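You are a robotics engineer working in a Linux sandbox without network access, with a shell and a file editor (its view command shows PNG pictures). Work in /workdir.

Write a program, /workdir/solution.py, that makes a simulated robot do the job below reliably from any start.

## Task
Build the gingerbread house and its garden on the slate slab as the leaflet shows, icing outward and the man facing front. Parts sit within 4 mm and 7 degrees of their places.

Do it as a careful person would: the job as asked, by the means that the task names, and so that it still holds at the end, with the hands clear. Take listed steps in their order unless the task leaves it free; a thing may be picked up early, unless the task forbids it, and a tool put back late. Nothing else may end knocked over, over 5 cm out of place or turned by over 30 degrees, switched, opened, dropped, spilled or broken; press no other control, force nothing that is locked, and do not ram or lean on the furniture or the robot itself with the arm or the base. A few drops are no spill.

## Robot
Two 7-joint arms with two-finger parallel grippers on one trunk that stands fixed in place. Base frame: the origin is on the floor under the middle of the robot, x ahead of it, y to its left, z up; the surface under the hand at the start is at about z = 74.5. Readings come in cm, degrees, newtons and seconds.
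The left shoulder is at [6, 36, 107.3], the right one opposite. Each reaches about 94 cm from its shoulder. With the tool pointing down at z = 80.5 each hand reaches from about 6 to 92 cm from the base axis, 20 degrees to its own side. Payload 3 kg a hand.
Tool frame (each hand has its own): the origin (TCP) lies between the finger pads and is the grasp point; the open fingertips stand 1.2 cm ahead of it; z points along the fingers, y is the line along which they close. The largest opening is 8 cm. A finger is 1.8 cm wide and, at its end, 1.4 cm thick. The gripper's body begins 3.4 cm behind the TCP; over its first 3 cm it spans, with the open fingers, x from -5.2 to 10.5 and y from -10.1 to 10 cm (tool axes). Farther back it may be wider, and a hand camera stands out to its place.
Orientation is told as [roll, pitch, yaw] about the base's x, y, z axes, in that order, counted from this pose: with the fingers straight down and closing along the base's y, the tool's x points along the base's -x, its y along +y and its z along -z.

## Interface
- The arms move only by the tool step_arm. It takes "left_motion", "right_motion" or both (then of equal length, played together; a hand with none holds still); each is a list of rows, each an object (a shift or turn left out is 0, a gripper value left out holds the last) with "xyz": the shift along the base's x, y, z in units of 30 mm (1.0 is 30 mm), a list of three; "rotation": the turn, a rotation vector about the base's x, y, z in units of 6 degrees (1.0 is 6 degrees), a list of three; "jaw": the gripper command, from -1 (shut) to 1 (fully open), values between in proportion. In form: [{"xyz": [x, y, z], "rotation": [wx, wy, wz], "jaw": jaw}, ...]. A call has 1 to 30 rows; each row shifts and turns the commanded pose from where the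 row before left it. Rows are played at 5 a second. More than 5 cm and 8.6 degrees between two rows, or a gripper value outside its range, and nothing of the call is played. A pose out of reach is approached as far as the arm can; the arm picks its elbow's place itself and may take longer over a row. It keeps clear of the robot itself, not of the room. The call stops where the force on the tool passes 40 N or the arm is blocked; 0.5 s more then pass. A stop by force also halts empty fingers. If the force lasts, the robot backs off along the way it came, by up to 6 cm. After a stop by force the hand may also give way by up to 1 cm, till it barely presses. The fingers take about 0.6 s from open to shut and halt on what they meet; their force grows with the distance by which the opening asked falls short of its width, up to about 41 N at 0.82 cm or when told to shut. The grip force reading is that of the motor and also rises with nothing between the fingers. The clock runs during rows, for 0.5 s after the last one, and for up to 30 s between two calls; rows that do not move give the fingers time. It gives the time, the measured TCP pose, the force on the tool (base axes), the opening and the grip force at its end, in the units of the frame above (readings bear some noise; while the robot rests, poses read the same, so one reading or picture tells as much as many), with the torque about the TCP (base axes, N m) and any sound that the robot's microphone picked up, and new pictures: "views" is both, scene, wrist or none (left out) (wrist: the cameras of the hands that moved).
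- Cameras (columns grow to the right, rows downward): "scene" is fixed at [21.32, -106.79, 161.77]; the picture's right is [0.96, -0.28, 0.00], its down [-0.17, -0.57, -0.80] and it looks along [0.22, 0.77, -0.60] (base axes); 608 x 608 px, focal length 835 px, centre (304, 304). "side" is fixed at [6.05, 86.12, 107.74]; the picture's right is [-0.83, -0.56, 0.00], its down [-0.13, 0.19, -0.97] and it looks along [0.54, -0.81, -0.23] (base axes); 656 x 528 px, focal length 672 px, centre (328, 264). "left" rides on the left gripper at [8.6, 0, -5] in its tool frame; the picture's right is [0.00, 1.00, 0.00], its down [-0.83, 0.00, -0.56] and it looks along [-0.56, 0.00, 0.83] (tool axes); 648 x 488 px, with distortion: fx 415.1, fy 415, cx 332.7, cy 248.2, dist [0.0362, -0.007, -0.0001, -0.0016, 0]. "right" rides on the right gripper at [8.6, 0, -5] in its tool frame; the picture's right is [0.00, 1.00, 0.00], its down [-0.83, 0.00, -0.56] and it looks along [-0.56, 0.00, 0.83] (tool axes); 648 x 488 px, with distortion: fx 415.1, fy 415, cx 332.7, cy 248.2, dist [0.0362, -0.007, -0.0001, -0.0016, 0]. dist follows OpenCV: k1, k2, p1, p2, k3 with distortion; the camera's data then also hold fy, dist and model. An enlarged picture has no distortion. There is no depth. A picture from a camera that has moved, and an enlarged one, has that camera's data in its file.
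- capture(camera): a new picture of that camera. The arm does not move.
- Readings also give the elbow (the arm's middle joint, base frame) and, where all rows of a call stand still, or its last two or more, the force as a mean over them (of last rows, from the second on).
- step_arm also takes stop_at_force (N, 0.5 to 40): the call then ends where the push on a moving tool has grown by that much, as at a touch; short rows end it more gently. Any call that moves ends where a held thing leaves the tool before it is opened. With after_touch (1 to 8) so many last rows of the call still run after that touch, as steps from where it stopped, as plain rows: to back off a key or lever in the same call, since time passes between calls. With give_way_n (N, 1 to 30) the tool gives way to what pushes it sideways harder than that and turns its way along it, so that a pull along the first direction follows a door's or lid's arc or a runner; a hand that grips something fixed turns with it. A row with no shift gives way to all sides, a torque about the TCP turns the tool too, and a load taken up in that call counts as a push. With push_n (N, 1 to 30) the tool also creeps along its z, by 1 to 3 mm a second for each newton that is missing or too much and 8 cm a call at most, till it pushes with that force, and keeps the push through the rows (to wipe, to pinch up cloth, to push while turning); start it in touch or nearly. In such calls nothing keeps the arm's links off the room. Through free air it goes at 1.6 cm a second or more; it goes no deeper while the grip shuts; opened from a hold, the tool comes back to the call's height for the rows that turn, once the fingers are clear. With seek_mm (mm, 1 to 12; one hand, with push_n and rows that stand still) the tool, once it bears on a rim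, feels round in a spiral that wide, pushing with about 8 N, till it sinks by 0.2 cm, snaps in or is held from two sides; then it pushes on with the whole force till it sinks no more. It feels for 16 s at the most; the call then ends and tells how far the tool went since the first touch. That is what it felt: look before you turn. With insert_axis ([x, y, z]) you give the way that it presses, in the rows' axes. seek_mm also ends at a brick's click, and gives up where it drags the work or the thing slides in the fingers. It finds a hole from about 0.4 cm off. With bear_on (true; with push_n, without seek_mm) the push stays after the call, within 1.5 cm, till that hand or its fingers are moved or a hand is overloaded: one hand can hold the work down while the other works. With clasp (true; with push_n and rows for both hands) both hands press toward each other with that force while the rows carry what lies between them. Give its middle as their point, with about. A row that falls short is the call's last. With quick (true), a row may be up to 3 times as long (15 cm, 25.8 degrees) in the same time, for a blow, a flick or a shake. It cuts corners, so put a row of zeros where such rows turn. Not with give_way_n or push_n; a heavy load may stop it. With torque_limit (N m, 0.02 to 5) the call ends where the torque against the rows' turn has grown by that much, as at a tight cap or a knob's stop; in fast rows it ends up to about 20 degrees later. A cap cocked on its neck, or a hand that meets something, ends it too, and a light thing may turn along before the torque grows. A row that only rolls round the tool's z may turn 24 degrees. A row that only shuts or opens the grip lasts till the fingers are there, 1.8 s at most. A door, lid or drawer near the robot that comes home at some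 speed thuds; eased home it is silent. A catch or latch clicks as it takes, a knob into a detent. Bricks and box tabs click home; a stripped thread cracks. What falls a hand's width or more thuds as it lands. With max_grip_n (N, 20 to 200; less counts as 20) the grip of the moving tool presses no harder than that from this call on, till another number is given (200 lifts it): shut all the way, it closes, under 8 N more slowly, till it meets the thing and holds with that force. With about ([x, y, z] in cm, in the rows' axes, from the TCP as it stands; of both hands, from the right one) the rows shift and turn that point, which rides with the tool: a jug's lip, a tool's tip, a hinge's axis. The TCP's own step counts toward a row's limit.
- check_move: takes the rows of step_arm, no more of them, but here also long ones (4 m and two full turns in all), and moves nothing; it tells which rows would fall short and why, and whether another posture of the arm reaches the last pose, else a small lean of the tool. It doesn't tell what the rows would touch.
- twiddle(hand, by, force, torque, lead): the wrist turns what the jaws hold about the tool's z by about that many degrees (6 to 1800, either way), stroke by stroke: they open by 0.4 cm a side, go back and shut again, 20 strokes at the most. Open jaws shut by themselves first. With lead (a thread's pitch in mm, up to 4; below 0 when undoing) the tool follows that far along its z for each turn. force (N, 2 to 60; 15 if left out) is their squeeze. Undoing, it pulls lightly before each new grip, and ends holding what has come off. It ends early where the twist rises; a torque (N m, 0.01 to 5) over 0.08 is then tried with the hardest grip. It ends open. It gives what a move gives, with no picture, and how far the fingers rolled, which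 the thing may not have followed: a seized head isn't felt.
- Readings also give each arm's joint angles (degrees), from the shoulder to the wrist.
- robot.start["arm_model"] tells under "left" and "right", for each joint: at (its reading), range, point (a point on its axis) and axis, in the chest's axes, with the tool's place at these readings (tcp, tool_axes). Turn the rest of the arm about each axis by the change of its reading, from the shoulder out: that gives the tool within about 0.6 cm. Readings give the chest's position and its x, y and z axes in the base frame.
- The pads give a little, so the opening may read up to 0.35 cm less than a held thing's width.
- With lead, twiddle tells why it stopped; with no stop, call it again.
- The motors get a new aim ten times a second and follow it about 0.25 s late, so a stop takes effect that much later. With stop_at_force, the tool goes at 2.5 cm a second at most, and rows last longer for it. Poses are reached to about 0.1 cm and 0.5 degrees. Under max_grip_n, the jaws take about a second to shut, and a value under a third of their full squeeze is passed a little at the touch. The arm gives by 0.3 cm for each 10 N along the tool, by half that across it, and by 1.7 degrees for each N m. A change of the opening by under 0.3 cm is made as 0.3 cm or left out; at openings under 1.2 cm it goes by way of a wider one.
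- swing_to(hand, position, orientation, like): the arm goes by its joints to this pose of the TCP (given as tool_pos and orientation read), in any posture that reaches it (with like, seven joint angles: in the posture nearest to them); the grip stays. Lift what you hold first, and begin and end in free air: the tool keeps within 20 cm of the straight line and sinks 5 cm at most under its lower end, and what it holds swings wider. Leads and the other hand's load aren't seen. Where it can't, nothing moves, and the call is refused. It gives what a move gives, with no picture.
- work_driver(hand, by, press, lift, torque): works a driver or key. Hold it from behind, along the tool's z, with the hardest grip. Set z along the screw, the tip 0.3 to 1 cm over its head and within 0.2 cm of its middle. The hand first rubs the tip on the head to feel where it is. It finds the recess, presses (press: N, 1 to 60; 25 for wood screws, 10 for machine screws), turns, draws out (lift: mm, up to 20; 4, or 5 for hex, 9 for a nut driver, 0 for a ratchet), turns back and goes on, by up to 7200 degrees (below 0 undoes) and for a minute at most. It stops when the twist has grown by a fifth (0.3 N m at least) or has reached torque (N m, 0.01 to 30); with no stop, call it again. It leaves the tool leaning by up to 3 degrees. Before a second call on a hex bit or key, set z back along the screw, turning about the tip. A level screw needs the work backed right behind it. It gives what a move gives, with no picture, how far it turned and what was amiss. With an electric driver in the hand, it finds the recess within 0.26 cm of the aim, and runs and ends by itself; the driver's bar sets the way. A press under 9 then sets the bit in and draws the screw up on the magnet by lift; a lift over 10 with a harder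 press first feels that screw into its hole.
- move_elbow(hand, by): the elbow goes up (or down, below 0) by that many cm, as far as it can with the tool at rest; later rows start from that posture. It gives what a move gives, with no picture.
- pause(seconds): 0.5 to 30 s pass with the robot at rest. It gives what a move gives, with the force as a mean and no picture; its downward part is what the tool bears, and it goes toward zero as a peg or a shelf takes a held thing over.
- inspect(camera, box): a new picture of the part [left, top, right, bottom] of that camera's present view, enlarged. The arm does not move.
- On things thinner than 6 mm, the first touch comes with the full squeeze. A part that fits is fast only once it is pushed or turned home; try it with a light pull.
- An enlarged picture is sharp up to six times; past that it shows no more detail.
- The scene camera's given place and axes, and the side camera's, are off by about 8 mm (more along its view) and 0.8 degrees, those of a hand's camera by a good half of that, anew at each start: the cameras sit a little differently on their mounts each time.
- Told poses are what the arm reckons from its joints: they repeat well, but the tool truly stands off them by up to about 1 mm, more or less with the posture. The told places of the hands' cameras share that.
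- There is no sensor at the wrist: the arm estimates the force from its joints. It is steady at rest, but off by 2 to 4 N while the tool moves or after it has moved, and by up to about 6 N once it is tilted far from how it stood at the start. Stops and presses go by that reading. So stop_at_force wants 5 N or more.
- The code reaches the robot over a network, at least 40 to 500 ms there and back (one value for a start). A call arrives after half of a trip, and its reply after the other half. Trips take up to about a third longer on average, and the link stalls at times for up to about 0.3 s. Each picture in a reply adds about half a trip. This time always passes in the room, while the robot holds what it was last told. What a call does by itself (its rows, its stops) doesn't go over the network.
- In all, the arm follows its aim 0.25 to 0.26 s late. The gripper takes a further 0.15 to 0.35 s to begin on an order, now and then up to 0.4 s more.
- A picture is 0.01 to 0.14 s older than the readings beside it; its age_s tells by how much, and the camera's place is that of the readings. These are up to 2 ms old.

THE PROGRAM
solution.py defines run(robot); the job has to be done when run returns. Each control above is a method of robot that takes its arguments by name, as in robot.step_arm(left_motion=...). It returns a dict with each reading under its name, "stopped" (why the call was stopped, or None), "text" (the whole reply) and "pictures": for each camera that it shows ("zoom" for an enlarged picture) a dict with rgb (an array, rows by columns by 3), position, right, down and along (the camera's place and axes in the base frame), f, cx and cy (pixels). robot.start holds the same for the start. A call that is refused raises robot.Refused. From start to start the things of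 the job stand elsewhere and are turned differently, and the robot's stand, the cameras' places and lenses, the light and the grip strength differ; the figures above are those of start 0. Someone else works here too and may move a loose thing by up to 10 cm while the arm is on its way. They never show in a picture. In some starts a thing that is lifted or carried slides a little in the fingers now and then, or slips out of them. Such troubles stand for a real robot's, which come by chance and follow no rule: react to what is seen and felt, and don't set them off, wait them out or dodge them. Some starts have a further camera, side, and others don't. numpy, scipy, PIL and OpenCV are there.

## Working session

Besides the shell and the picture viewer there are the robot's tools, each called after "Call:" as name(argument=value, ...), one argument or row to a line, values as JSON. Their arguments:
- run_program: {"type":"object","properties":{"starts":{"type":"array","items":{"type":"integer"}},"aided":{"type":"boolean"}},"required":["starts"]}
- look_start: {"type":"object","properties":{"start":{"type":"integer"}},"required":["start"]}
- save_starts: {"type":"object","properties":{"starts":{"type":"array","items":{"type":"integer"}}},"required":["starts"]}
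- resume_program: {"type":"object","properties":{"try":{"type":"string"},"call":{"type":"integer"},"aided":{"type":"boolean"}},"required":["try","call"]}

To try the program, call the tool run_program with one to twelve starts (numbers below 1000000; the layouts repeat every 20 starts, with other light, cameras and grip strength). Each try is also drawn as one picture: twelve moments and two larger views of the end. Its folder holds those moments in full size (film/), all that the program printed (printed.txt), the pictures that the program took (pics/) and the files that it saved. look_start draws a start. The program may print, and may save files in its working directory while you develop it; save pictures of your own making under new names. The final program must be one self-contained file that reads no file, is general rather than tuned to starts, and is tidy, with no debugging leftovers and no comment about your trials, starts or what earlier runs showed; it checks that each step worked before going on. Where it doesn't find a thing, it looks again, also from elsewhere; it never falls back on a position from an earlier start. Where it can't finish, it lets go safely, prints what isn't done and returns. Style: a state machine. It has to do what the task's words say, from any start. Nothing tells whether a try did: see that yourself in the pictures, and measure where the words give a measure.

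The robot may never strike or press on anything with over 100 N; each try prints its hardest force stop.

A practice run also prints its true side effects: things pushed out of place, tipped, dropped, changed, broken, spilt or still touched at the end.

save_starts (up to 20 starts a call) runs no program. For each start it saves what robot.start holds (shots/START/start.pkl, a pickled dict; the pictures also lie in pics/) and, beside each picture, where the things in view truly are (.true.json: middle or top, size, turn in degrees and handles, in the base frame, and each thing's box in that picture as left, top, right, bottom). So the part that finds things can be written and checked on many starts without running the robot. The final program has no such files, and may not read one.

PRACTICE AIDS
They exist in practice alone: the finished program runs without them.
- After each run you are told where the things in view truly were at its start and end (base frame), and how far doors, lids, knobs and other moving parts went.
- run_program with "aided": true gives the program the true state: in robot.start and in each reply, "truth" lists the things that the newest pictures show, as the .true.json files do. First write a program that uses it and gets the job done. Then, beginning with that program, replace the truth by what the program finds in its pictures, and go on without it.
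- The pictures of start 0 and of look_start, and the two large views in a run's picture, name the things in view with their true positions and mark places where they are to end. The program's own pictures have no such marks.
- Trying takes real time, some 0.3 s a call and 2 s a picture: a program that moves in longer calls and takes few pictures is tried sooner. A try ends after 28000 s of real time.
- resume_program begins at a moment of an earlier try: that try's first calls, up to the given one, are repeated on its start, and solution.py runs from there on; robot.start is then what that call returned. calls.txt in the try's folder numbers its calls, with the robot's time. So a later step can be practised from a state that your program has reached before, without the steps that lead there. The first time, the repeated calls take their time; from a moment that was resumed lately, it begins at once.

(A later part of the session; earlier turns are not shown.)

Call:
run_program(
  starts=[203,212,214,304,306,307,308,309,311,313,319,323],
)

```text
start 203: the program ran to its end; ended at 918 s after 617 calls; force stops 0; side effects: none; picture: runs/034_start203/film.png
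truly, at the start (base frame, cm): slate slab middle [41.3, -2.1, 75.6], turned -90.0 degrees; gingerbread wall middle [35.9, 27.5, 78.3], turned -93.0 degrees; gingerbread door gable middle [50.4, 26.6, 80.9], turned -93.0 degrees; short biscuit tree middle [36.6, 39.0, 78.3], turned -93.0 degrees; tall biscuit tree middle [51.1, 38.1, 79.3], turned -93.0 degrees; gingerbread roof middle [37.6, -26.1, 76.4], turned -92.0 degrees; gingerbread wall middle [42.9, 27.1, 78.3], turned -93.0 degrees; gingerbread plain gable middle [58.4, 26.2, 80.9], turned -93.0 degrees; short biscuit tree middle [43.6, 38.6, 78.3], turned -93.0 degrees; tall biscuit tree middle [59.0, 37.6, 79.3], turned -93.0 degrees; gingerbread roof middle [40.6, -43.9, 76.4], turned -170.0 degrees; gingerbread man middle [55.6, -27.2, 78.6], turned -92.0 degrees; chocolate biscuit fence middle [55.2, -37.2, 77.0], turned -92.0 degrees; candy stick middle [48.9, -32.0, 76.6], turned 0.0 degrees; first biscuit board middle [47.6, 30.8, 75.3], turned -93.0 degrees; second biscuit board middle [44.4, -32.9, 75.4], turned -92.0 degrees
truly, at the end (base frame, cm): slate slab middle [41.3, -2.1, 75.6], turned -90.0 degrees; gingerbread wall middle [43.7, 2.4, 78.9], turned -180.0 degrees; gingerbread door gable middle [39.3, -2.2, 81.5], turned -90.0 degrees; short biscuit tree middle [45.3, -13.3, 78.9], turned -90.0 degrees; tall biscuit tree middle [45.3, -13.3, 79.9], turned -180.0 degrees; gingerbread roof middle [43.8, 1.4, 85.6], turned 90.0 degrees; gingerbread wall middle [43.8, -6.6, 78.9], turned 0.0 degrees; gingerbread plain gable middle [48.2, -2.1, 81.5], turned 90.0 degrees; short biscuit tree middle [45.2, 9.1, 78.9], turned 90.0 degrees; tall biscuit tree middle [45.2, 9.1, 79.9],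 turned 0.0 degrees; gingerbread roof middle [43.7, -5.7, 85.6], turned -90.0 degrees; gingerbread man middle [34.2, 6.3, 79.2], turned -90.0 degrees; chocolate biscuit fence middle [34.3, -10.7, 77.6], turned 91.0 degrees; candy stick middle [43.7, -2.1, 87.8], turned 91.0 degrees; second biscuit board middle [44.4, -32.9, 75.4], turned -92.0 degrees; first biscuit board middle [47.7, 30.8, 75.3], turned -93.0 degrees
The left wall is in its place.
The right wall is in its place.
The door gable is in its place.
The plain gable is in its place.
The left roof is in its place.
The right roof is in its place.
The candy stick is in its place.
The right short tree is in its place.
The left short tree is in its place.
The right tall tree is in its place.
The left tall tree is in its place.
The man is in its place.
The fence is in its place.
The house and its garden are built.

start 212: the program ran to its end; ended at 957 s after 618 calls; force stops 0; side effects: none; picture: runs/034_start212/film.png
truly, at the start (base frame, cm): slate slab middle [56.8, -7.0, 75.6], turned -88.0 degrees; gingerbread wall middle [52.3, 20.2, 78.3], turned -89.0 degrees; gingerbread door gable middle [66.8, 20.4, 80.9], turned -89.0 degrees; short biscuit tree middle [52.2, 31.7, 78.3], turned -89.0 degrees; tall biscuit tree middle [66.7, 31.9, 79.3], turned -89.0 degrees; gingerbread roof middle [53.5, -31.9, 76.4], turned -85.0 degrees; gingerbread wall middle [59.3, 20.3, 78.3], turned -89.0 degrees; gingerbread plain gable middle [74.8, 20.5, 80.9], turned -89.0 degrees; short biscuit tree middle [59.2, 31.8, 78.3], turned -89.0 degrees; tall biscuit tree middle [74.7, 32.0, 79.3], turned -89.0 degrees; gingerbread roof middle [53.2, -46.0, 76.4], turned 23.0 degrees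; gingerbread man middle [71.5, -31.0, 78.6], turned -85.0 degrees; chocolate biscuit fence middle [72.3, -40.9, 77.0], turned -85.0 degrees; candy stick middle [65.4, -36.5, 76.6], turned 5.0 degrees; second biscuit board middle [61.0, -37.8, 75.4], turned -85.0 degrees; first biscuit board middle [63.8, 24.4, 75.3], turned -89.0 degrees
truly, at the end (base frame, cm): slate slab middle [56.8, -7.0, 75.6], turned -88.0 degrees; gingerbread wall middle [59.1, -2.4, 78.9], turned -178.0 degrees; gingerbread door gable middle [54.8, -7.0, 81.5], turned -88.0 degrees; short biscuit tree middle [61.3, -18.1, 78.9], turned -88.0 degrees; tall biscuit tree middle [61.2, -18.0, 79.9], turned -177.0 degrees; gingerbread roof middle [59.5, -10.4, 85.6], turned -88.0 degrees; gingerbread wall middle [59.5, -11.4, 78.9], turned 2.0 degrees; gingerbread plain gable middle [63.7, -6.7, 81.5], turned 92.0 degrees; short biscuit tree middle [60.3, 4.4, 78.9], turned -88.0 degrees; tall biscuit tree middle [60.3, 4.4, 79.9], turned -178.0 degrees; gingerbread roof middle [59.2, -3.3, 85.6], turned 92.0 degrees; gingerbread man middle [49.5, 1.1, 79.2], turned -89.0 degrees; chocolate biscuit fence middle [50.2, -15.7, 77.6], turned 93.0 degrees; candy stick middle [59.3, -6.8, 87.7], turned 92.0 degrees
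The left wall is in its place.
The right wall is in its place.
The door gable is in its place.
The plain gable is in its place.
The left roof is in its place.
The right roof is in its place.
The candy stick is in its place.
The right short tree is in its place.
The left short tree is in its place.
The right tall tree is in its place.
The left tall tree is in its place.
The man is in its place.
The fence is in its place.
The house and its garden are built.

start 214: the program ran to its end; ended at 1221 s after 640 calls; force stops 0; side effects: none; picture: runs/034_start214/film.png
truly, at the start (base frame, cm): slate slab middle [38.4, -2.9, 75.6], turned -87.0 degrees; gingerbread wall middle [31.3, 23.3, 78.3], turned -85.0 degrees; gingerbread door gable middle [45.7, 24.5, 80.9], turned -85.0 degrees; short biscuit tree middle [30.3, 34.8, 78.3], turned -85.0 degrees; tall biscuit tree middle [44.8, 36.0, 79.3], turned -85.0 degrees; gingerbread roof middle [35.5, -27.4, 76.4], turned -93.0 degrees; gingerbread wall middle [38.2, 23.9, 78.3], turned -85.0 degrees; gingerbread plain gable middle [53.7, 25.2, 80.9], turned -85.0 degrees; short biscuit tree middle [37.3, 35.4, 78.3], turned -85.0 degrees; tall biscuit tree middle [52.7, 36.7, 79.3], turned -85.0 degrees; gingerbread roof middle [32.4, -44.8, 76.4], turned -74.0 degrees; gingerbread man middle [53.4, -28.9, 78.6], turned -93.0 degrees; chocolate biscuit fence middle [52.9, -38.9, 77.0], turned -93.0 degrees; candy stick middle [46.7, -33.5, 76.6], turned -1.0 degrees; gingerbread leaflet middle [76.3, 0.9, 87.8], turned -94.0 degrees; first biscuit board middle [42.4, 28.3, 75.3], turned -85.0 degrees
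truly, at the end (base frame, cm): slate slab middle [38.4, -2.9, 75.6], turned -87.0 degrees; gingerbread wall middle [40.7, 1.8, 78.9], turned -177.0 degrees; gingerbread door gable middle [36.5, -3.0, 81.5], turned -87.0 degrees; short biscuit tree middle [43.0, -13.9, 78.9], turned -87.0 degrees; tall biscuit tree middle [43.0, -14.0, 79.9], turned -177.0 degrees; gingerbread roof middle [41.1, -6.3, 85.6], turned -87.0 degrees; gingerbread wall middle [41.2, -7.2, 78.9], turned 3.0 degrees; gingerbread plain gable middle [45.4, -2.5, 81.5], turned 93.0 degrees; short biscuit tree middle [41.8, 8.6, 78.9], turned 93.0 degrees; tall biscuit tree middle [41.8, 8.6, 79.9], turned -177.0 degrees; gingerbread roof middle [40.7, 0.8, 85.6], turned -87.0 degrees; gingerbread man middle [31.0, 5.3, 79.2], turned -86.0 degrees; chocolate biscuit fence middle [31.8, -11.7, 77.6], turned 93.0 degrees; candy stick middle [40.9, -2.8, 87.7], turned 93.0 degrees; second biscuit board middle [42.2, -34.3, 75.4], turned -93.0 degrees; first biscuit board middle [42.4, 28.3, 75.3], turned -85.0 degrees
The left wall is in its place.
The right wall is in its place.
The door gable is in its place.
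The plain gable is in its place.
The left roof is in its place.
The right roof is in its place.
The candy stick is in its place.
The right short tree is in its place.
The left short tree is in its place.
The right tall tree is in its place.
The left tall tree is in its place.
The man is in its place.
The fence is in its place.
The house and its garden are built.

start 304: the program ran to its end; ended at 1129 s after 630 calls; force stops 0; side effects: none; picture: runs/034_start304/film.png
truly, at the start (base frame, cm): slate slab middle [49.4, 8.2, 75.6], turned -93.0 degrees; gingerbread wall middle [35.1, 36.7, 78.3], turned -92.0 degrees; gingerbread door gable middle [49.6, 36.2, 80.9], turned -92.0 degrees; short biscuit tree middle [35.5, 48.2, 78.3], turned -92.0 degrees; tall biscuit tree middle [50.0, 47.7, 79.3], turned -92.0 degrees; gingerbread roof middle [36.8, -15.1, 76.4], turned 103.0 degrees; gingerbread wall middle [42.1, 36.5, 78.3], turned -92.0 degrees; gingerbread plain gable middle [57.6, 35.9, 80.9], turned -92.0 degrees; short biscuit tree middle [42.5, 48.0, 78.3], turned -92.0 degrees; tall biscuit tree middle [58.0, 47.4, 79.3], turned -92.0 degrees; gingerbread roof middle [36.5, -34.5, 76.4], turned 39.0 degrees; gingerbread man middle [58.0, -17.5, 78.6], turned -90.0 degrees; chocolate biscuit fence middle [58.0, -27.5, 77.0], turned -90.0 degrees; candy stick middle [51.5, -22.5, 76.6], turned 1.0 degrees; gingerbread leaflet middle [82.9, 11.6, 87.8], turned -107.0 degrees; first biscuit board middle [46.7, 40.3, 75.3], turned -92.0 degrees
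truly, at the end (base frame, cm): slate slab middle [49.4, 8.2, 75.6], turned -93.0 degrees; gingerbread wall middle [52.2, 12.5, 78.9], turned 177.0 degrees; gingerbread door gable middle [47.4, 8.2, 81.5], turned -93.0 degrees; short biscuit tree middle [52.8, -3.2, 78.9], turned 87.0 degrees; tall biscuit tree middle [52.8, -3.2, 79.9], turned 177.0 degrees; gingerbread roof middle [51.8, 4.4, 85.6], turned 87.0 degrees; gingerbread wall middle [51.7, 3.5, 78.9], turned -3.0 degrees; gingerbread plain gable middle [56.4, 7.7, 81.5], turned 87.0 degrees; short biscuit tree middle [54.1, 19.2, 78.9], turned -93.0 degrees; tall biscuit tree middle [54.1, 19.2, 79.9], turned 177.0 degrees; gingerbread roof middle [52.2, 11.5, 85.6], turned -93.0 degrees; gingerbread man middle [42.9, 17.1, 79.2], turned -92.0 degrees; chocolate biscuit fence middle [42.0, 0.1, 77.6], turned 87.0 degrees; candy stick middle [52.0, 8.0, 87.7], turned 87.0 degrees; first biscuit board middle [46.7, 40.3, 75.3], turned -92.0 degrees
truly, parts that move: pink mailer front wall turns from 90 (shut) to 0 (open) degrees: 0 at the start, 0 to 0 on the way, 0 at the end; pink mailer left front ear turns from 90 (shut) to 0 (open) degrees: -0 at the start, -0 to -0 on the way, -0 at the end; pink mailer left outer wall turns from 90 (shut) to 0 (open) degrees: -0 at the start, -0 to -0 on the way, -0 at the end
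The left wall is in its place.
The right wall is in its place.
The door gable is in its place.
The plain gable is in its place.
The left roof is in its place.
The right roof is in its place.
The candy stick is in its place.
The right short tree is in its place.
The left short tree is in its place.
The right tall tree is in its place.
The left tall tree is in its place.
The man is in its place.
The fence is in its place.
The house and its garden are built.

start 306: the program ran to its end; ended at 989 s after 618 calls; force stops 0; side effects: none; picture: runs/034_start306/film.png
truly, at the start (base frame, cm): slate slab middle [52.5, 4.7, 75.6], turned -90.0 degrees; gingerbread wall middle [39.7, 30.6, 78.3], turned -87.0 degrees; gingerbread door gable middle [54.2, 31.4, 80.9], turned -87.0 degrees; short biscuit tree middle [39.1, 42.1, 78.3], turned -87.0 degrees; tall biscuit tree middle [53.5, 42.9, 79.3], turned -87.0 degrees; gingerbread roof middle [41.0, -22.7, 76.4], turned -135.0 degrees; gingerbread wall middle [46.7, 31.0, 78.3], turned -87.0 degrees; gingerbread plain gable middle [62.1, 31.8, 80.9], turned -87.0 degrees; short biscuit tree middle [46.1, 42.5, 78.3], turned -87.0 degrees; tall biscuit tree middle [61.5, 43.3, 79.3], turned -87.0 degrees; gingerbread roof middle [46.7, -39.4, 76.4], turned 89.0 degrees; gingerbread man middle [63.1, -23.3, 78.6], turned -91.0 degrees; chocolate biscuit fence middle [62.9, -33.3, 77.0], turned -91.0 degrees; candy stick middle [56.5, -28.2, 76.6], turned 0.0 degrees; first biscuit board middle [50.9, 35.2, 75.3], turned -87.0 degrees; second biscuit board middle [52.0, -29.1, 75.4], turned -91.0 degrees
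truly, at the end (base frame, cm): slate slab middle [52.5, 4.7, 75.6], turned -90.0 degrees; gingerbread wall middle [55.0, 9.2, 78.9], turned -180.0 degrees; gingerbread door gable middle [50.5, 4.7, 81.5], turned -90.0 degrees; short biscuit tree middle [56.6, -6.6, 78.9], turned -90.0 degrees; tall biscuit tree middle [56.6, -6.6, 79.9], turned 178.0 degrees; gingerbread roof middle [55.0, 8.3, 85.6], turned 90.0 degrees; gingerbread wall middle [55.0, 0.2, 78.9], turned 0.0 degrees; gingerbread plain gable middle [59.5, 4.7, 81.5], turned 90.0 degrees; short biscuit tree middle [56.4, 15.9, 78.9], turned -90.0 degrees; tall biscuit tree middle [56.4, 15.9, 79.9], turned 0.0 degrees; gingerbread roof middle [55.0, 1.2, 85.6], turned 90.0 degrees; gingerbread man middle [45.4, 13.1, 79.2], turned -89.0 degrees; chocolate biscuit fence middle [45.6, -3.8, 77.6], turned 90.0 degrees; candy stick middle [55.1, 4.7, 87.7], turned 90.0 degrees; first biscuit board middle [50.9, 35.2, 75.3], turned -87.0 degrees
The left wall is in its place.
The right wall is in its place.
The door gable is in its place.
The plain gable is in its place.
The left roof is in its place.
The right roof is in its place.
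The candy stick is in its place.
The right short tree is in its place.
The left short tree is in its place.
The right tall tree is in its place.
The left tall tree is in its place.
The man is in its place.
The fence is in its place.
The house and its garden are built.

start 307: the program ran to its end; ended at 1995 s after 1203 calls; force stops 0; side effects: gb stick on the floor; picture: runs/034_start307/film.png
truly, at the start (base frame, cm): slate slab middle [38.5, -4.8, 75.6], turned -89.0 degrees; gingerbread wall middle [31.0, 21.2, 78.3], turned -91.0 degrees; gingerbread door gable middle [45.5, 21.0, 80.9], turned -91.0 degrees; short biscuit tree middle [31.1, 32.7, 78.3], turned -91.0 degrees; tall biscuit tree middle [45.6, 32.5, 79.3], turned -91.0 degrees; gingerbread roof middle [27.6, -29.7, 76.4], turned -5.0 degrees; gingerbread wall middle [38.0, 21.1, 78.3], turned -91.0 degrees; gingerbread plain gable middle [53.5, 20.8, 80.9], turned -91.0 degrees; short biscuit tree middle [38.1, 32.6, 78.3], turned -91.0 degrees; tall biscuit tree middle [53.6, 32.3, 79.3], turned -91.0 degrees; gingerbread roof middle [37.7, -44.6, 76.4], turned -28.0 degrees; gingerbread man middle [53.7, -34.4, 78.6], turned -98.0 degrees; chocolate biscuit fence middle [52.3, -44.3, 77.0], turned -98.0 degrees; candy stick middle [46.6, -38.5, 76.6], turned -8.0 degrees; gingerbread leaflet middle [75.4, -7.3, 87.8], turned -87.0 degrees; first biscuit board middle [42.5, 25.0, 75.3], turned -91.0 degrees
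truly, at the end (base frame, cm): slate slab middle [38.5, -4.8, 75.6], turned -89.0 degrees; gingerbread wall middle [40.9, -0.2, 78.9], turned 180.0 degrees; gingerbread door gable middle [36.4, -4.8, 81.5], turned -90.0 degrees; short biscuit tree middle [30.6, 33.0, 78.3], turned -92.0 degrees; tall biscuit tree middle [45.1, 32.5, 79.3], turned -92.0 degrees; gingerbread roof middle [40.8, -1.2, 85.6], turned -90.0 degrees; gingerbread wall middle [40.9, -9.2, 78.9], turned 0.0 degrees; gingerbread plain gable middle [45.5, -4.8, 81.5], turned 90.0 degrees; short biscuit tree middle [37.6, 32.7, 78.3], turned -92.0 degrees; tall biscuit tree middle [53.1, 32.2, 79.3], turned -92.0 degrees; gingerbread roof middle [41.0, -8.4, 85.6], turned 90.0 degrees; gingerbread man middle [53.7, -34.4, 78.6], turned -98.0 degrees; chocolate biscuit fence middle [52.3, -44.3, 77.0], turned -98.0 degrees; candy stick middle [9.8, -44.2, 0.5], turned -6.0 degrees; second biscuit board middle [42.0, -38.8, 75.4], turned -98.0 degrees
truly, parts that move: pink mailer left inner wall turns from 90 (shut) to 0 (open) degrees: 0 at the start, 0 to 0 on the way, 0 at the end
Trouble: the wall slipped out of the fingers
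Trouble: the fingers did not close on the wall
The left wall is in its place.
The right wall is in its place.
The door gable is in its place.
Trouble: the plain gable slipped out of the fingers
The plain gable is in its place.
Trouble: the left arm finds no clear way
The left roof is in its place.
The right roof is in its place.
Trouble: the stick slipped out of the fingers
Trouble: the stick is not seen where it was
Trouble: the stick is not seen where it was
Trouble: the stick is no longer where it was
Trouble: the stick is not seen where it was
Trouble: the stick is no longer where it was
Trouble: the stick is not seen where it was
Trouble: the stick is not seen where it was
Trouble: the stick is not seen where it was
Trouble: the stick is not seen where it was
Trouble: the stick is not seen where it was
Trouble: the stick is not seen where it was
Trouble: the stick is not seen where it was
Trouble: the stick is not seen where it was
Trouble: the stick is not seen where it was
Trouble: the stick is not seen where it was
Trouble: the stick is not seen where it was
Trouble: the stick is not seen where it was
Trouble: the stick is not seen where it was
Not done: candy stick, right short tree, left short tree, right tall tree, left tall tree, man, fence.

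start 308: the program ran to its end; ended at 904 s after 610 calls; force stops 0; side effects: none; picture: runs/034_start308/film.png
truly, at the start (base frame, cm): slate slab middle [52.9, -5.1, 75.6], turned -88.0 degrees; gingerbread wall middle [41.9, 21.7, 78.3], turned -92.0 degrees; gingerbread door gable middle [56.4, 21.2, 80.9], turned -92.0 degrees; short biscuit tree middle [42.3, 33.2, 78.3], turned -92.0 degrees; tall biscuit tree middle [56.8, 32.7, 79.3], turned -92.0 degrees; gingerbread roof middle [43.2, -30.9, 76.4], turned -95.0 degrees; gingerbread wall middle [48.9, 21.5, 78.3], turned -92.0 degrees; gingerbread plain gable middle [64.4, 20.9, 80.9], turned -92.0 degrees; short biscuit tree middle [49.3, 33.0, 78.3], turned -92.0 degrees; tall biscuit tree middle [64.8, 32.4, 79.3], turned -92.0 degrees; gingerbread roof middle [42.3, -41.9, 76.4], turned -95.0 degrees; gingerbread man middle [61.1, -33.0, 78.6], turned -95.0 degrees; chocolate biscuit fence middle [60.3, -42.9, 77.0], turned -95.0 degrees; candy stick middle [54.2, -37.4, 76.6], turned -7.0 degrees; gingerbread leaflet middle [86.7, -12.7, 87.8], turned -90.0 degrees; first biscuit board middle [53.5, 25.3, 75.3], turned -92.0 degrees
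truly, at the end (base frame, cm): slate slab middle [52.9, -5.1, 75.6], turned -88.0 degrees; gingerbread wall middle [55.2, -0.5, 78.9], turned -178.0 degrees; gingerbread door gable middle [50.9, -5.1, 81.5], turned -88.0 degrees; short biscuit tree middle [57.2, -16.2, 78.9], turned -88.0 degrees; tall biscuit tree middle [57.2, -16.2, 79.9], turned -178.0 degrees; gingerbread roof middle [55.5, -8.5, 85.6], turned -88.0 degrees; gingerbread wall middle [55.5, -9.5, 78.9], turned 2.0 degrees; gingerbread plain gable middle [59.8, -4.8, 81.5], turned 92.0 degrees; short biscuit tree middle [56.5, 6.4, 78.9], turned -88.0 degrees; tall biscuit tree middle [56.6, 6.4, 79.9], turned -178.0 degrees; gingerbread roof middle [55.3, -1.4, 85.6], turned -88.0 degrees; gingerbread man middle [45.6, 3.1, 79.2], turned -89.0 degrees; chocolate biscuit fence middle [46.2, -13.8, 77.6], turned 92.0 degrees; candy stick middle [55.4, -5.0, 87.7], turned 92.0 degrees; second biscuit board middle [49.6, -38.0, 75.4], turned -95.0 degrees
The left wall is in its place.
The right wall is in its place.
The door gable is in its place.
The plain gable is in its place.
The left roof is in its place.
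The right roof is in its place.
The candy stick is in its place.
The right short tree is in its place.
The left short tree is in its place.
The right tall tree is in its place.
The left tall tree is in its place.
The man is in its place.
The fence is in its place.
The house and its garden are built.

start 309: the program ran to its end; ended at 1046 s after 616 calls; force stops 0; side effects: none; picture: runs/034_start309/film.png
truly, at the start (base frame, cm): slate slab middle [51.0, 3.4, 75.6], turned -99.0 degrees; gingerbread wall middle [41.9, 32.3, 78.3], turned -90.0 degrees; gingerbread door gable middle [56.4, 32.4, 80.9], turned -90.0 degrees; short biscuit tree middle [41.8, 43.8, 78.3], turned -90.0 degrees; tall biscuit tree middle [56.3, 43.9, 79.3], turned -90.0 degrees; gingerbread roof middle [40.7, -20.5, 76.4], turned 80.0 degrees; gingerbread wall middle [48.9, 32.3, 78.3], turned -90.0 degrees; gingerbread plain gable middle [64.4, 32.4, 80.9], turned -90.0 degrees; short biscuit tree middle [48.8, 43.8, 78.3], turned -90.0 degrees; tall biscuit tree middle [64.3, 43.9, 79.3], turned -90.0 degrees; gingerbread roof middle [46.5, -39.8, 76.4], turned 104.0 degrees; gingerbread man middle [63.2, -23.2, 78.6], turned -93.0 degrees; chocolate biscuit fence middle [62.7, -33.2, 77.0], turned -93.0 degrees; candy stick middle [56.5, -27.9, 76.6], turned -1.0 degrees; gingerbread leaflet middle [89.2, -0.5, 87.8], turned -95.0 degrees; first biscuit board middle [53.4, 36.3, 75.3], turned -90.0 degrees
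truly, at the end (base frame, cm): slate slab middle [51.0, 3.4, 75.6], turned -99.0 degrees; gingerbread wall middle [54.1, 7.4, 78.9], turned 171.0 degrees; gingerbread door gable middle [49.0, 3.7, 81.5], turned -99.0 degrees; short biscuit tree middle [53.3, -8.4, 78.9], turned 81.0 degrees; tall biscuit tree middle [53.3, -8.4, 79.9], turned 171.0 degrees; gingerbread roof middle [54.0, 6.5, 85.6], turned -99.0 degrees; gingerbread wall middle [52.7, -1.4, 78.9], turned -9.0 degrees; gingerbread plain gable middle [57.9, 2.3, 81.5], turned 81.0 degrees; short biscuit tree middle [56.7, 13.9, 78.9], turned 81.0 degrees; tall biscuit tree middle [56.7, 13.8, 79.9], turned 171.0 degrees; gingerbread roof middle [52.8, -0.5, 85.6], turned 81.0 degrees; gingerbread man middle [45.4, 12.8, 79.2], turned -99.0 degrees; chocolate biscuit fence middle [42.8, -3.9, 77.6], turned 81.0 degrees; candy stick middle [53.6, 3.0, 87.7], turned 81.0 degrees; first biscuit board middle [53.4, 36.3, 75.3], turned -90.0 degrees
The left wall is in its place.
The right wall is in its place.
The door gable is in its place.
The plain gable is in its place.
The left roof is in its place.
The right roof is in its place.
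The candy stick is in its place.
The right short tree is in its place.
The left short tree is in its place.
The right tall tree is in its place.
The left tall tree is in its place.
The man is in its place.
The fence is in its place.
The house and its garden are built.

start 311: the program ran to its end; ended at 1043 s after 624 calls; force stops 0; side effects: none; picture: runs/034_start311/film.png
truly, at the start (base frame, cm): slate slab middle [56.6, -1.2, 75.6], turned -83.0 degrees; gingerbread wall middle [46.6, 26.6, 78.3], turned -87.0 degrees; gingerbread door gable middle [61.0, 27.3, 80.9], turned -87.0 degrees; short biscuit tree middle [46.1, 38.1, 78.3], turned -87.0 degrees; tall biscuit tree middle [60.5, 38.7, 79.3], turned -87.0 degrees; gingerbread roof middle [52.8, -24.6, 76.4], turned -102.0 degrees; gingerbread wall middle [53.6, 26.9, 78.3], turned -87.0 degrees; gingerbread plain gable middle [69.0, 27.6, 80.9], turned -87.0 degrees; short biscuit tree middle [53.0, 38.4, 78.3], turned -87.0 degrees; tall biscuit tree middle [68.5, 39.1, 79.3], turned -87.0 degrees; gingerbread roof middle [43.2, -40.5, 76.4], turned 175.0 degrees; gingerbread man middle [68.4, -29.0, 78.6], turned -95.0 degrees; chocolate biscuit fence middle [67.5, -38.9, 77.0], turned -95.0 degrees; candy stick middle [61.5, -33.4, 76.6], turned -6.0 degrees; first biscuit board middle [57.9, 31.1, 75.3], turned -87.0 degrees
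truly, at the end (base frame, cm): slate slab middle [56.6, -1.2, 75.6], turned -83.0 degrees; gingerbread wall middle [58.5, 3.6, 78.9], turned -173.0 degrees; gingerbread door gable middle [54.6, -1.4, 81.5], turned -83.0 degrees; short biscuit tree middle [61.9, -11.9, 78.9], turned 97.0 degrees; tall biscuit tree middle [61.9, -11.9, 79.9], turned -173.0 degrees; gingerbread roof middle [59.6, -4.4, 85.6], turned 97.0 degrees; gingerbread wall middle [59.6, -5.4, 78.9], turned 7.0 degrees; gingerbread plain gable middle [63.5, -0.3, 81.5], turned 97.0 degrees; short biscuit tree middle [59.1, 10.5, 78.9], turned 97.0 degrees; tall biscuit tree middle [59.1, 10.4, 79.9], turned 7.0 degrees; gingerbread roof middle [58.6, 2.7, 85.6], turned 97.0 degrees; gingerbread man middle [48.5, 6.2, 79.2], turned -82.0 degrees; chocolate biscuit fence middle [50.8, -10.5, 77.6], turned 97.0 degrees; candy stick middle [59.0, -0.8, 87.7], turned -83.0 degrees
The left wall is in its place.
The right wall is in its place.
The door gable is in its place.
The plain gable is in its place.
The left roof is in its place.
The right roof is in its place.
The candy stick is in its place.
The right short tree is in its place.
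The left short tree is in its place.
The right tall tree is in its place.
The left tall tree is in its place.
The man is in its place.
The fence is in its place.
The house and its garden are built.

start 313: the program ran to its end; ended at 1212 s after 644 calls; force stops 0; side effects: none; picture: runs/034_start313/film.png
truly, at the start (base frame, cm): slate slab middle [57.2, -2.3, 75.6], turned -90.0 degrees; gingerbread wall middle [45.5, 24.6, 78.3], turned -79.0 degrees; gingerbread door gable middle [59.7, 27.5, 80.9], turned -79.0 degrees; short biscuit tree middle [43.2, 35.9, 78.3], turned -79.0 degrees; tall biscuit tree middle [57.5, 38.8, 79.3], turned -79.0 degrees; gingerbread roof middle [42.7, -27.3, 76.3], turned -5.0 degrees; gingerbread wall middle [52.4, 26.0, 78.3], turned -79.0 degrees; gingerbread plain gable middle [67.6, 29.1, 80.9], turned -79.0 degrees; short biscuit tree middle [50.1, 37.3, 78.3], turned -79.0 degrees; tall biscuit tree middle [65.3, 40.4, 79.3], turned -79.0 degrees; gingerbread roof middle [49.9, -44.8, 76.4], turned 38.0 degrees; gingerbread man middle [69.0, -33.2, 78.6], turned -98.0 degrees; chocolate biscuit fence middle [67.7, -43.1, 77.0], turned -98.0 degrees; candy stick middle [61.9, -37.3, 76.6], turned -7.0 degrees; first biscuit board middle [56.0, 30.8, 75.3], turned -79.0 degrees; second biscuit board middle [57.3, -37.7, 75.4], turned -98.0 degrees
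truly, at the end (base frame, cm): slate slab middle [57.2, -2.3, 75.6], turned -90.0 degrees; gingerbread wall middle [59.7, 2.3, 78.9], turned -180.0 degrees; gingerbread door gable middle [55.2, -2.2, 81.5], turned -90.0 degrees; short biscuit tree middle [61.2, -13.5, 78.9], turned -90.0 degrees; tall biscuit tree middle [61.2, -13.5, 79.9], turned 180.0 degrees; gingerbread roof middle [59.7, 1.4, 85.6], turned -90.0 degrees; gingerbread wall middle [59.7, -6.7, 78.9], turned 0.0 degrees; gingerbread plain gable middle [64.3, -2.2, 81.5], turned 90.0 degrees; short biscuit tree middle [61.1, 9.0, 78.9], turned -90.0 degrees; tall biscuit tree middle [61.1, 8.9, 79.9], turned 0.0 degrees; gingerbread roof middle [59.7, -5.7, 85.6], turned 90.0 degrees; gingerbread man middle [50.2, 6.3, 79.2], turned -90.0 degrees; chocolate biscuit fence middle [50.2, -10.8, 77.6], turned 90.0 degrees; candy stick middle [59.7, -2.2, 87.7], turned -90.0 degrees; second biscuit board middle [57.4, -37.7, 75.4], turned -98.0 degrees
truly, parts that move: pink mailer left inner wall turns from 90 (shut) to 0 (open) degrees: 0 at the start, 0 to 0 on the way, 0 at the end
Trouble: the wall slipped out of the fingers
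The left wall is in its place.
The right wall is in its place.
The door gable is in its place.
The plain gable is in its place.
The left roof is in its place.
The right roof is in its place.
The candy stick is in its place.
The right short tree is in its place.
The left short tree is in its place.
The right tall tree is in its place.
The left tall tree is in its place.
The man is in its place.
The fence is in its place.
The house and its garden are built.

start 319: the program ran to its end; ended at 980 s after 612 calls; force stops 0; side effects: none; picture: runs/034_start319/film.png
truly, at the start (base frame, cm): slate slab middle [48.9, -7.6, 75.6], turned -85.0 degrees; gingerbread wall middle [42.1, 20.2, 78.3], turned -88.0 degrees; gingerbread door gable middle [56.6, 20.7, 80.9], turned -88.0 degrees; short biscuit tree middle [41.7, 31.7, 78.3], turned -88.0 degrees; tall biscuit tree middle [56.1, 32.2, 79.3], turned -88.0 degrees; gingerbread roof middle [47.0, -35.4, 76.4], turned -93.0 degrees; gingerbread wall middle [49.1, 20.4, 78.3], turned -88.0 degrees; gingerbread plain gable middle [64.5, 21.0, 80.9], turned -88.0 degrees; short biscuit tree middle [48.7, 31.9, 78.3], turned -88.0 degrees; tall biscuit tree middle [64.1, 32.4, 79.3], turned -88.0 degrees; gingerbread roof middle [39.7, -47.2, 76.4], turned -57.0 degrees; gingerbread man middle [63.4, -37.7, 78.6], turned -92.0 degrees; chocolate biscuit fence middle [63.1, -47.7, 77.0], turned -92.0 degrees; candy stick middle [56.7, -42.5, 76.6], turned -4.0 degrees; gingerbread leaflet middle [85.6, -10.9, 87.8], turned -94.0 degrees; first biscuit board middle [53.4, 24.6, 75.3], turned -88.0 degrees
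truly, at the end (base frame, cm): slate slab middle [48.9, -7.6, 75.6], turned -85.0 degrees; gingerbread wall middle [51.0, -3.0, 78.9], turned -175.0 degrees; gingerbread door gable middle [46.9, -7.8, 81.5], turned -85.0 degrees; short biscuit tree middle [53.8, -18.6, 78.9], turned -85.0 degrees; tall biscuit tree middle [53.8, -18.6, 79.9], turned -175.0 degrees; gingerbread roof middle [51.7, -11.0, 85.6], turned 95.0 degrees; gingerbread wall middle [51.8, -11.9, 78.9], turned 5.0 degrees; gingerbread plain gable middle [55.9, -7.1, 81.5], turned 95.0 degrees; short biscuit tree middle [51.9, 4.0, 78.9], turned -85.0 degrees; tall biscuit tree middle [51.9, 3.9, 79.9], turned 5.0 degrees; gingerbread roof middle [51.0, -3.9, 85.6], turned -85.0 degrees; gingerbread man middle [41.2, 0.2, 79.2], turned -85.0 degrees; chocolate biscuit fence middle [42.7, -16.6, 77.6], turned 95.0 degrees; candy stick middle [51.4, -7.4, 87.7], turned 94.0 degrees; second biscuit board middle [52.2, -43.3, 75.4], turned -92.0 degrees
The left wall is in its place.
The right wall is in its place.
The door gable is in its place.
The plain gable is in its place.
The left roof is in its place.
The right roof is in its place.
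The candy stick is in its place.
The right short tree is in its place.
The left short tree is in its place.
The right tall tree is in its place.
The left tall tree is in its place.
The man is in its place.
The fence is in its place.
The house and its garden are built.

start 323: the program ran to its end; ended at 1355 s after 771 calls; force stops 0; side effects: none; picture: runs/034_start323/film.png
truly, at the start (base frame, cm): slate slab middle [41.3, -2.1, 75.6], turned -90.0 degrees; gingerbread wall middle [35.9, 27.5, 78.3], turned -93.0 degrees; gingerbread door gable middle [50.4, 26.6, 80.9], turned -93.0 degrees; short biscuit tree middle [36.6, 39.0, 78.3], turned -93.0 degrees; tall biscuit tree middle [51.1, 38.1, 79.3], turned -93.0 degrees; gingerbread roof middle [37.6, -26.1, 76.4], turned -92.0 degrees; gingerbread wall middle [42.9, 27.1, 78.3], turned -93.0 degrees; gingerbread plain gable middle [58.4, 26.2, 80.9], turned -93.0 degrees; short biscuit tree middle [43.6, 38.6, 78.3], turned -93.0 degrees; tall biscuit tree middle [59.0, 37.6, 79.3], turned -93.0 degrees; gingerbread roof middle [40.6, -43.9, 76.4], turned -170.0 degrees; gingerbread man middle [55.6, -27.2, 78.6], turned -92.0 degrees; chocolate biscuit fence middle [55.2, -37.2, 77.0], turned -92.0 degrees; candy stick middle [48.9, -32.0, 76.6], turned 0.0 degrees; second biscuit board middle [44.4, -32.9, 75.4], turned -92.0 degrees; first biscuit board middle [47.6, 30.8, 75.3], turned -93.0 degrees
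truly, at the end (base frame, cm): slate slab middle [41.3, -2.1, 75.6], turned -90.0 degrees; gingerbread wall middle [43.8, 2.4, 78.9], turned 180.0 degrees; gingerbread door gable middle [39.3, -2.1, 81.5], turned -90.0 degrees; short biscuit tree middle [45.3, -13.3, 78.9], turned -90.0 degrees; tall biscuit tree middle [45.3, -13.3, 79.9], turned -179.0 degrees; gingerbread roof middle [43.7, 1.5, 85.6], turned 90.0 degrees; gingerbread wall middle [43.8, -6.6, 78.9], turned 0.0 degrees; gingerbread plain gable middle [48.3, -2.1, 81.5], turned 90.0 degrees; short biscuit tree middle [45.2, 9.1, 78.9], turned 90.0 degrees; tall biscuit tree middle [45.1, 9.1, 79.9], turned -180.0 degrees; gingerbread roof middle [43.8, -5.7, 85.6], turned -90.0 degrees; gingerbread man middle [34.2, 6.4, 79.2], turned -90.0 degrees; chocolate biscuit fence middle [34.3, -10.6, 77.6], turned 90.0 degrees; candy stick middle [43.8, -2.1, 87.7], turned -90.0 degrees; second biscuit board middle [44.3, -32.9, 75.4], turned -92.0 degrees; first biscuit board middle [47.6, 30.8, 75.3], turned -93.0 degrees
The left wall is in its place.
The right wall is in its place.
Trouble: the door gable slipped out of the fingers
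The door gable is in its place.
The plain gable is in its place.
The left roof is in its place.
The right roof is in its place.
The candy stick is in its place.
The right short tree is in its place.
The left short tree is in its place.
Trouble: the left arm did not get on: stopped (left hand): the held thing left the tool; the commanded pose is now the measured one
Trouble: the tall tree slipped out of the fingers
The right tall tree is in its place.
The left tall tree is in its place.
Trouble: the man slipped out of the fingers
The man is in its place.
The fence is in its place.
The house and its garden are built.
```

```bash
cd /workdir; ls; ls runs | tail -15; ls runs/034_start307; cat runs/034_start307/printed.txt | head -80
```

```text
__pycache__
build.sh
dev
pics
runs
shots
solution.py
src
start0
031_start214
032_start202
033_start201
034_start203
034_start212
034_start214
034_start304
034_start306
034_start307
034_start308
034_start309
034_start311
034_start313
034_start319
034_start323
calls.txt
film
film.png
pics
printed.txt
solution.py
Trouble: the wall slipped out of the fingers
Trouble: the fingers did not close on the wall
The left wall is in its place.
The right wall is in its place.
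The door gable is in its place.
Trouble: the plain gable slipped out of the fingers
The plain gable is in its place.
Trouble: the left arm finds no clear way
The left roof is in its place.
The right roof is in its place.
Trouble: the stick slipped out of the fingers
Trouble: the stick is not seen where it was
Trouble: the stick is not seen where it was
Trouble: the stick is no longer where it was
Trouble: the stick is not seen where it was
Trouble: the stick is no longer where it was
Trouble: the stick is not seen where it was
Trouble: the stick is not seen where it was
Trouble: the stick is not seen where it was
Trouble: the stick is not seen where it was
Trouble: the stick is not seen where it was
Trouble: the stick is not seen where it was
Trouble: the stick is not seen where it was
Trouble: the stick is not seen where it was
Trouble: the stick is not seen where it was
Trouble: the stick is not seen where it was
Trouble: the stick is not seen where it was
Trouble: the stick is not seen where it was
Trouble: the stick is not seen where it was
Not done: candy stick, right short tree, left short tree, right tall tree, left tall tree, man, fence.
```

```bash
cd /workdir; wc -l src/*
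```

```text
   216 src/a_geometry.py
   261 src/b_shapes.py
   235 src/c_arm.py
   234 src/d_fit.py
   328 src/e_find.py
   471 src/f_plan.py
   235 src/g_shop.py
   370 src/h_job.py
  2350 total
```

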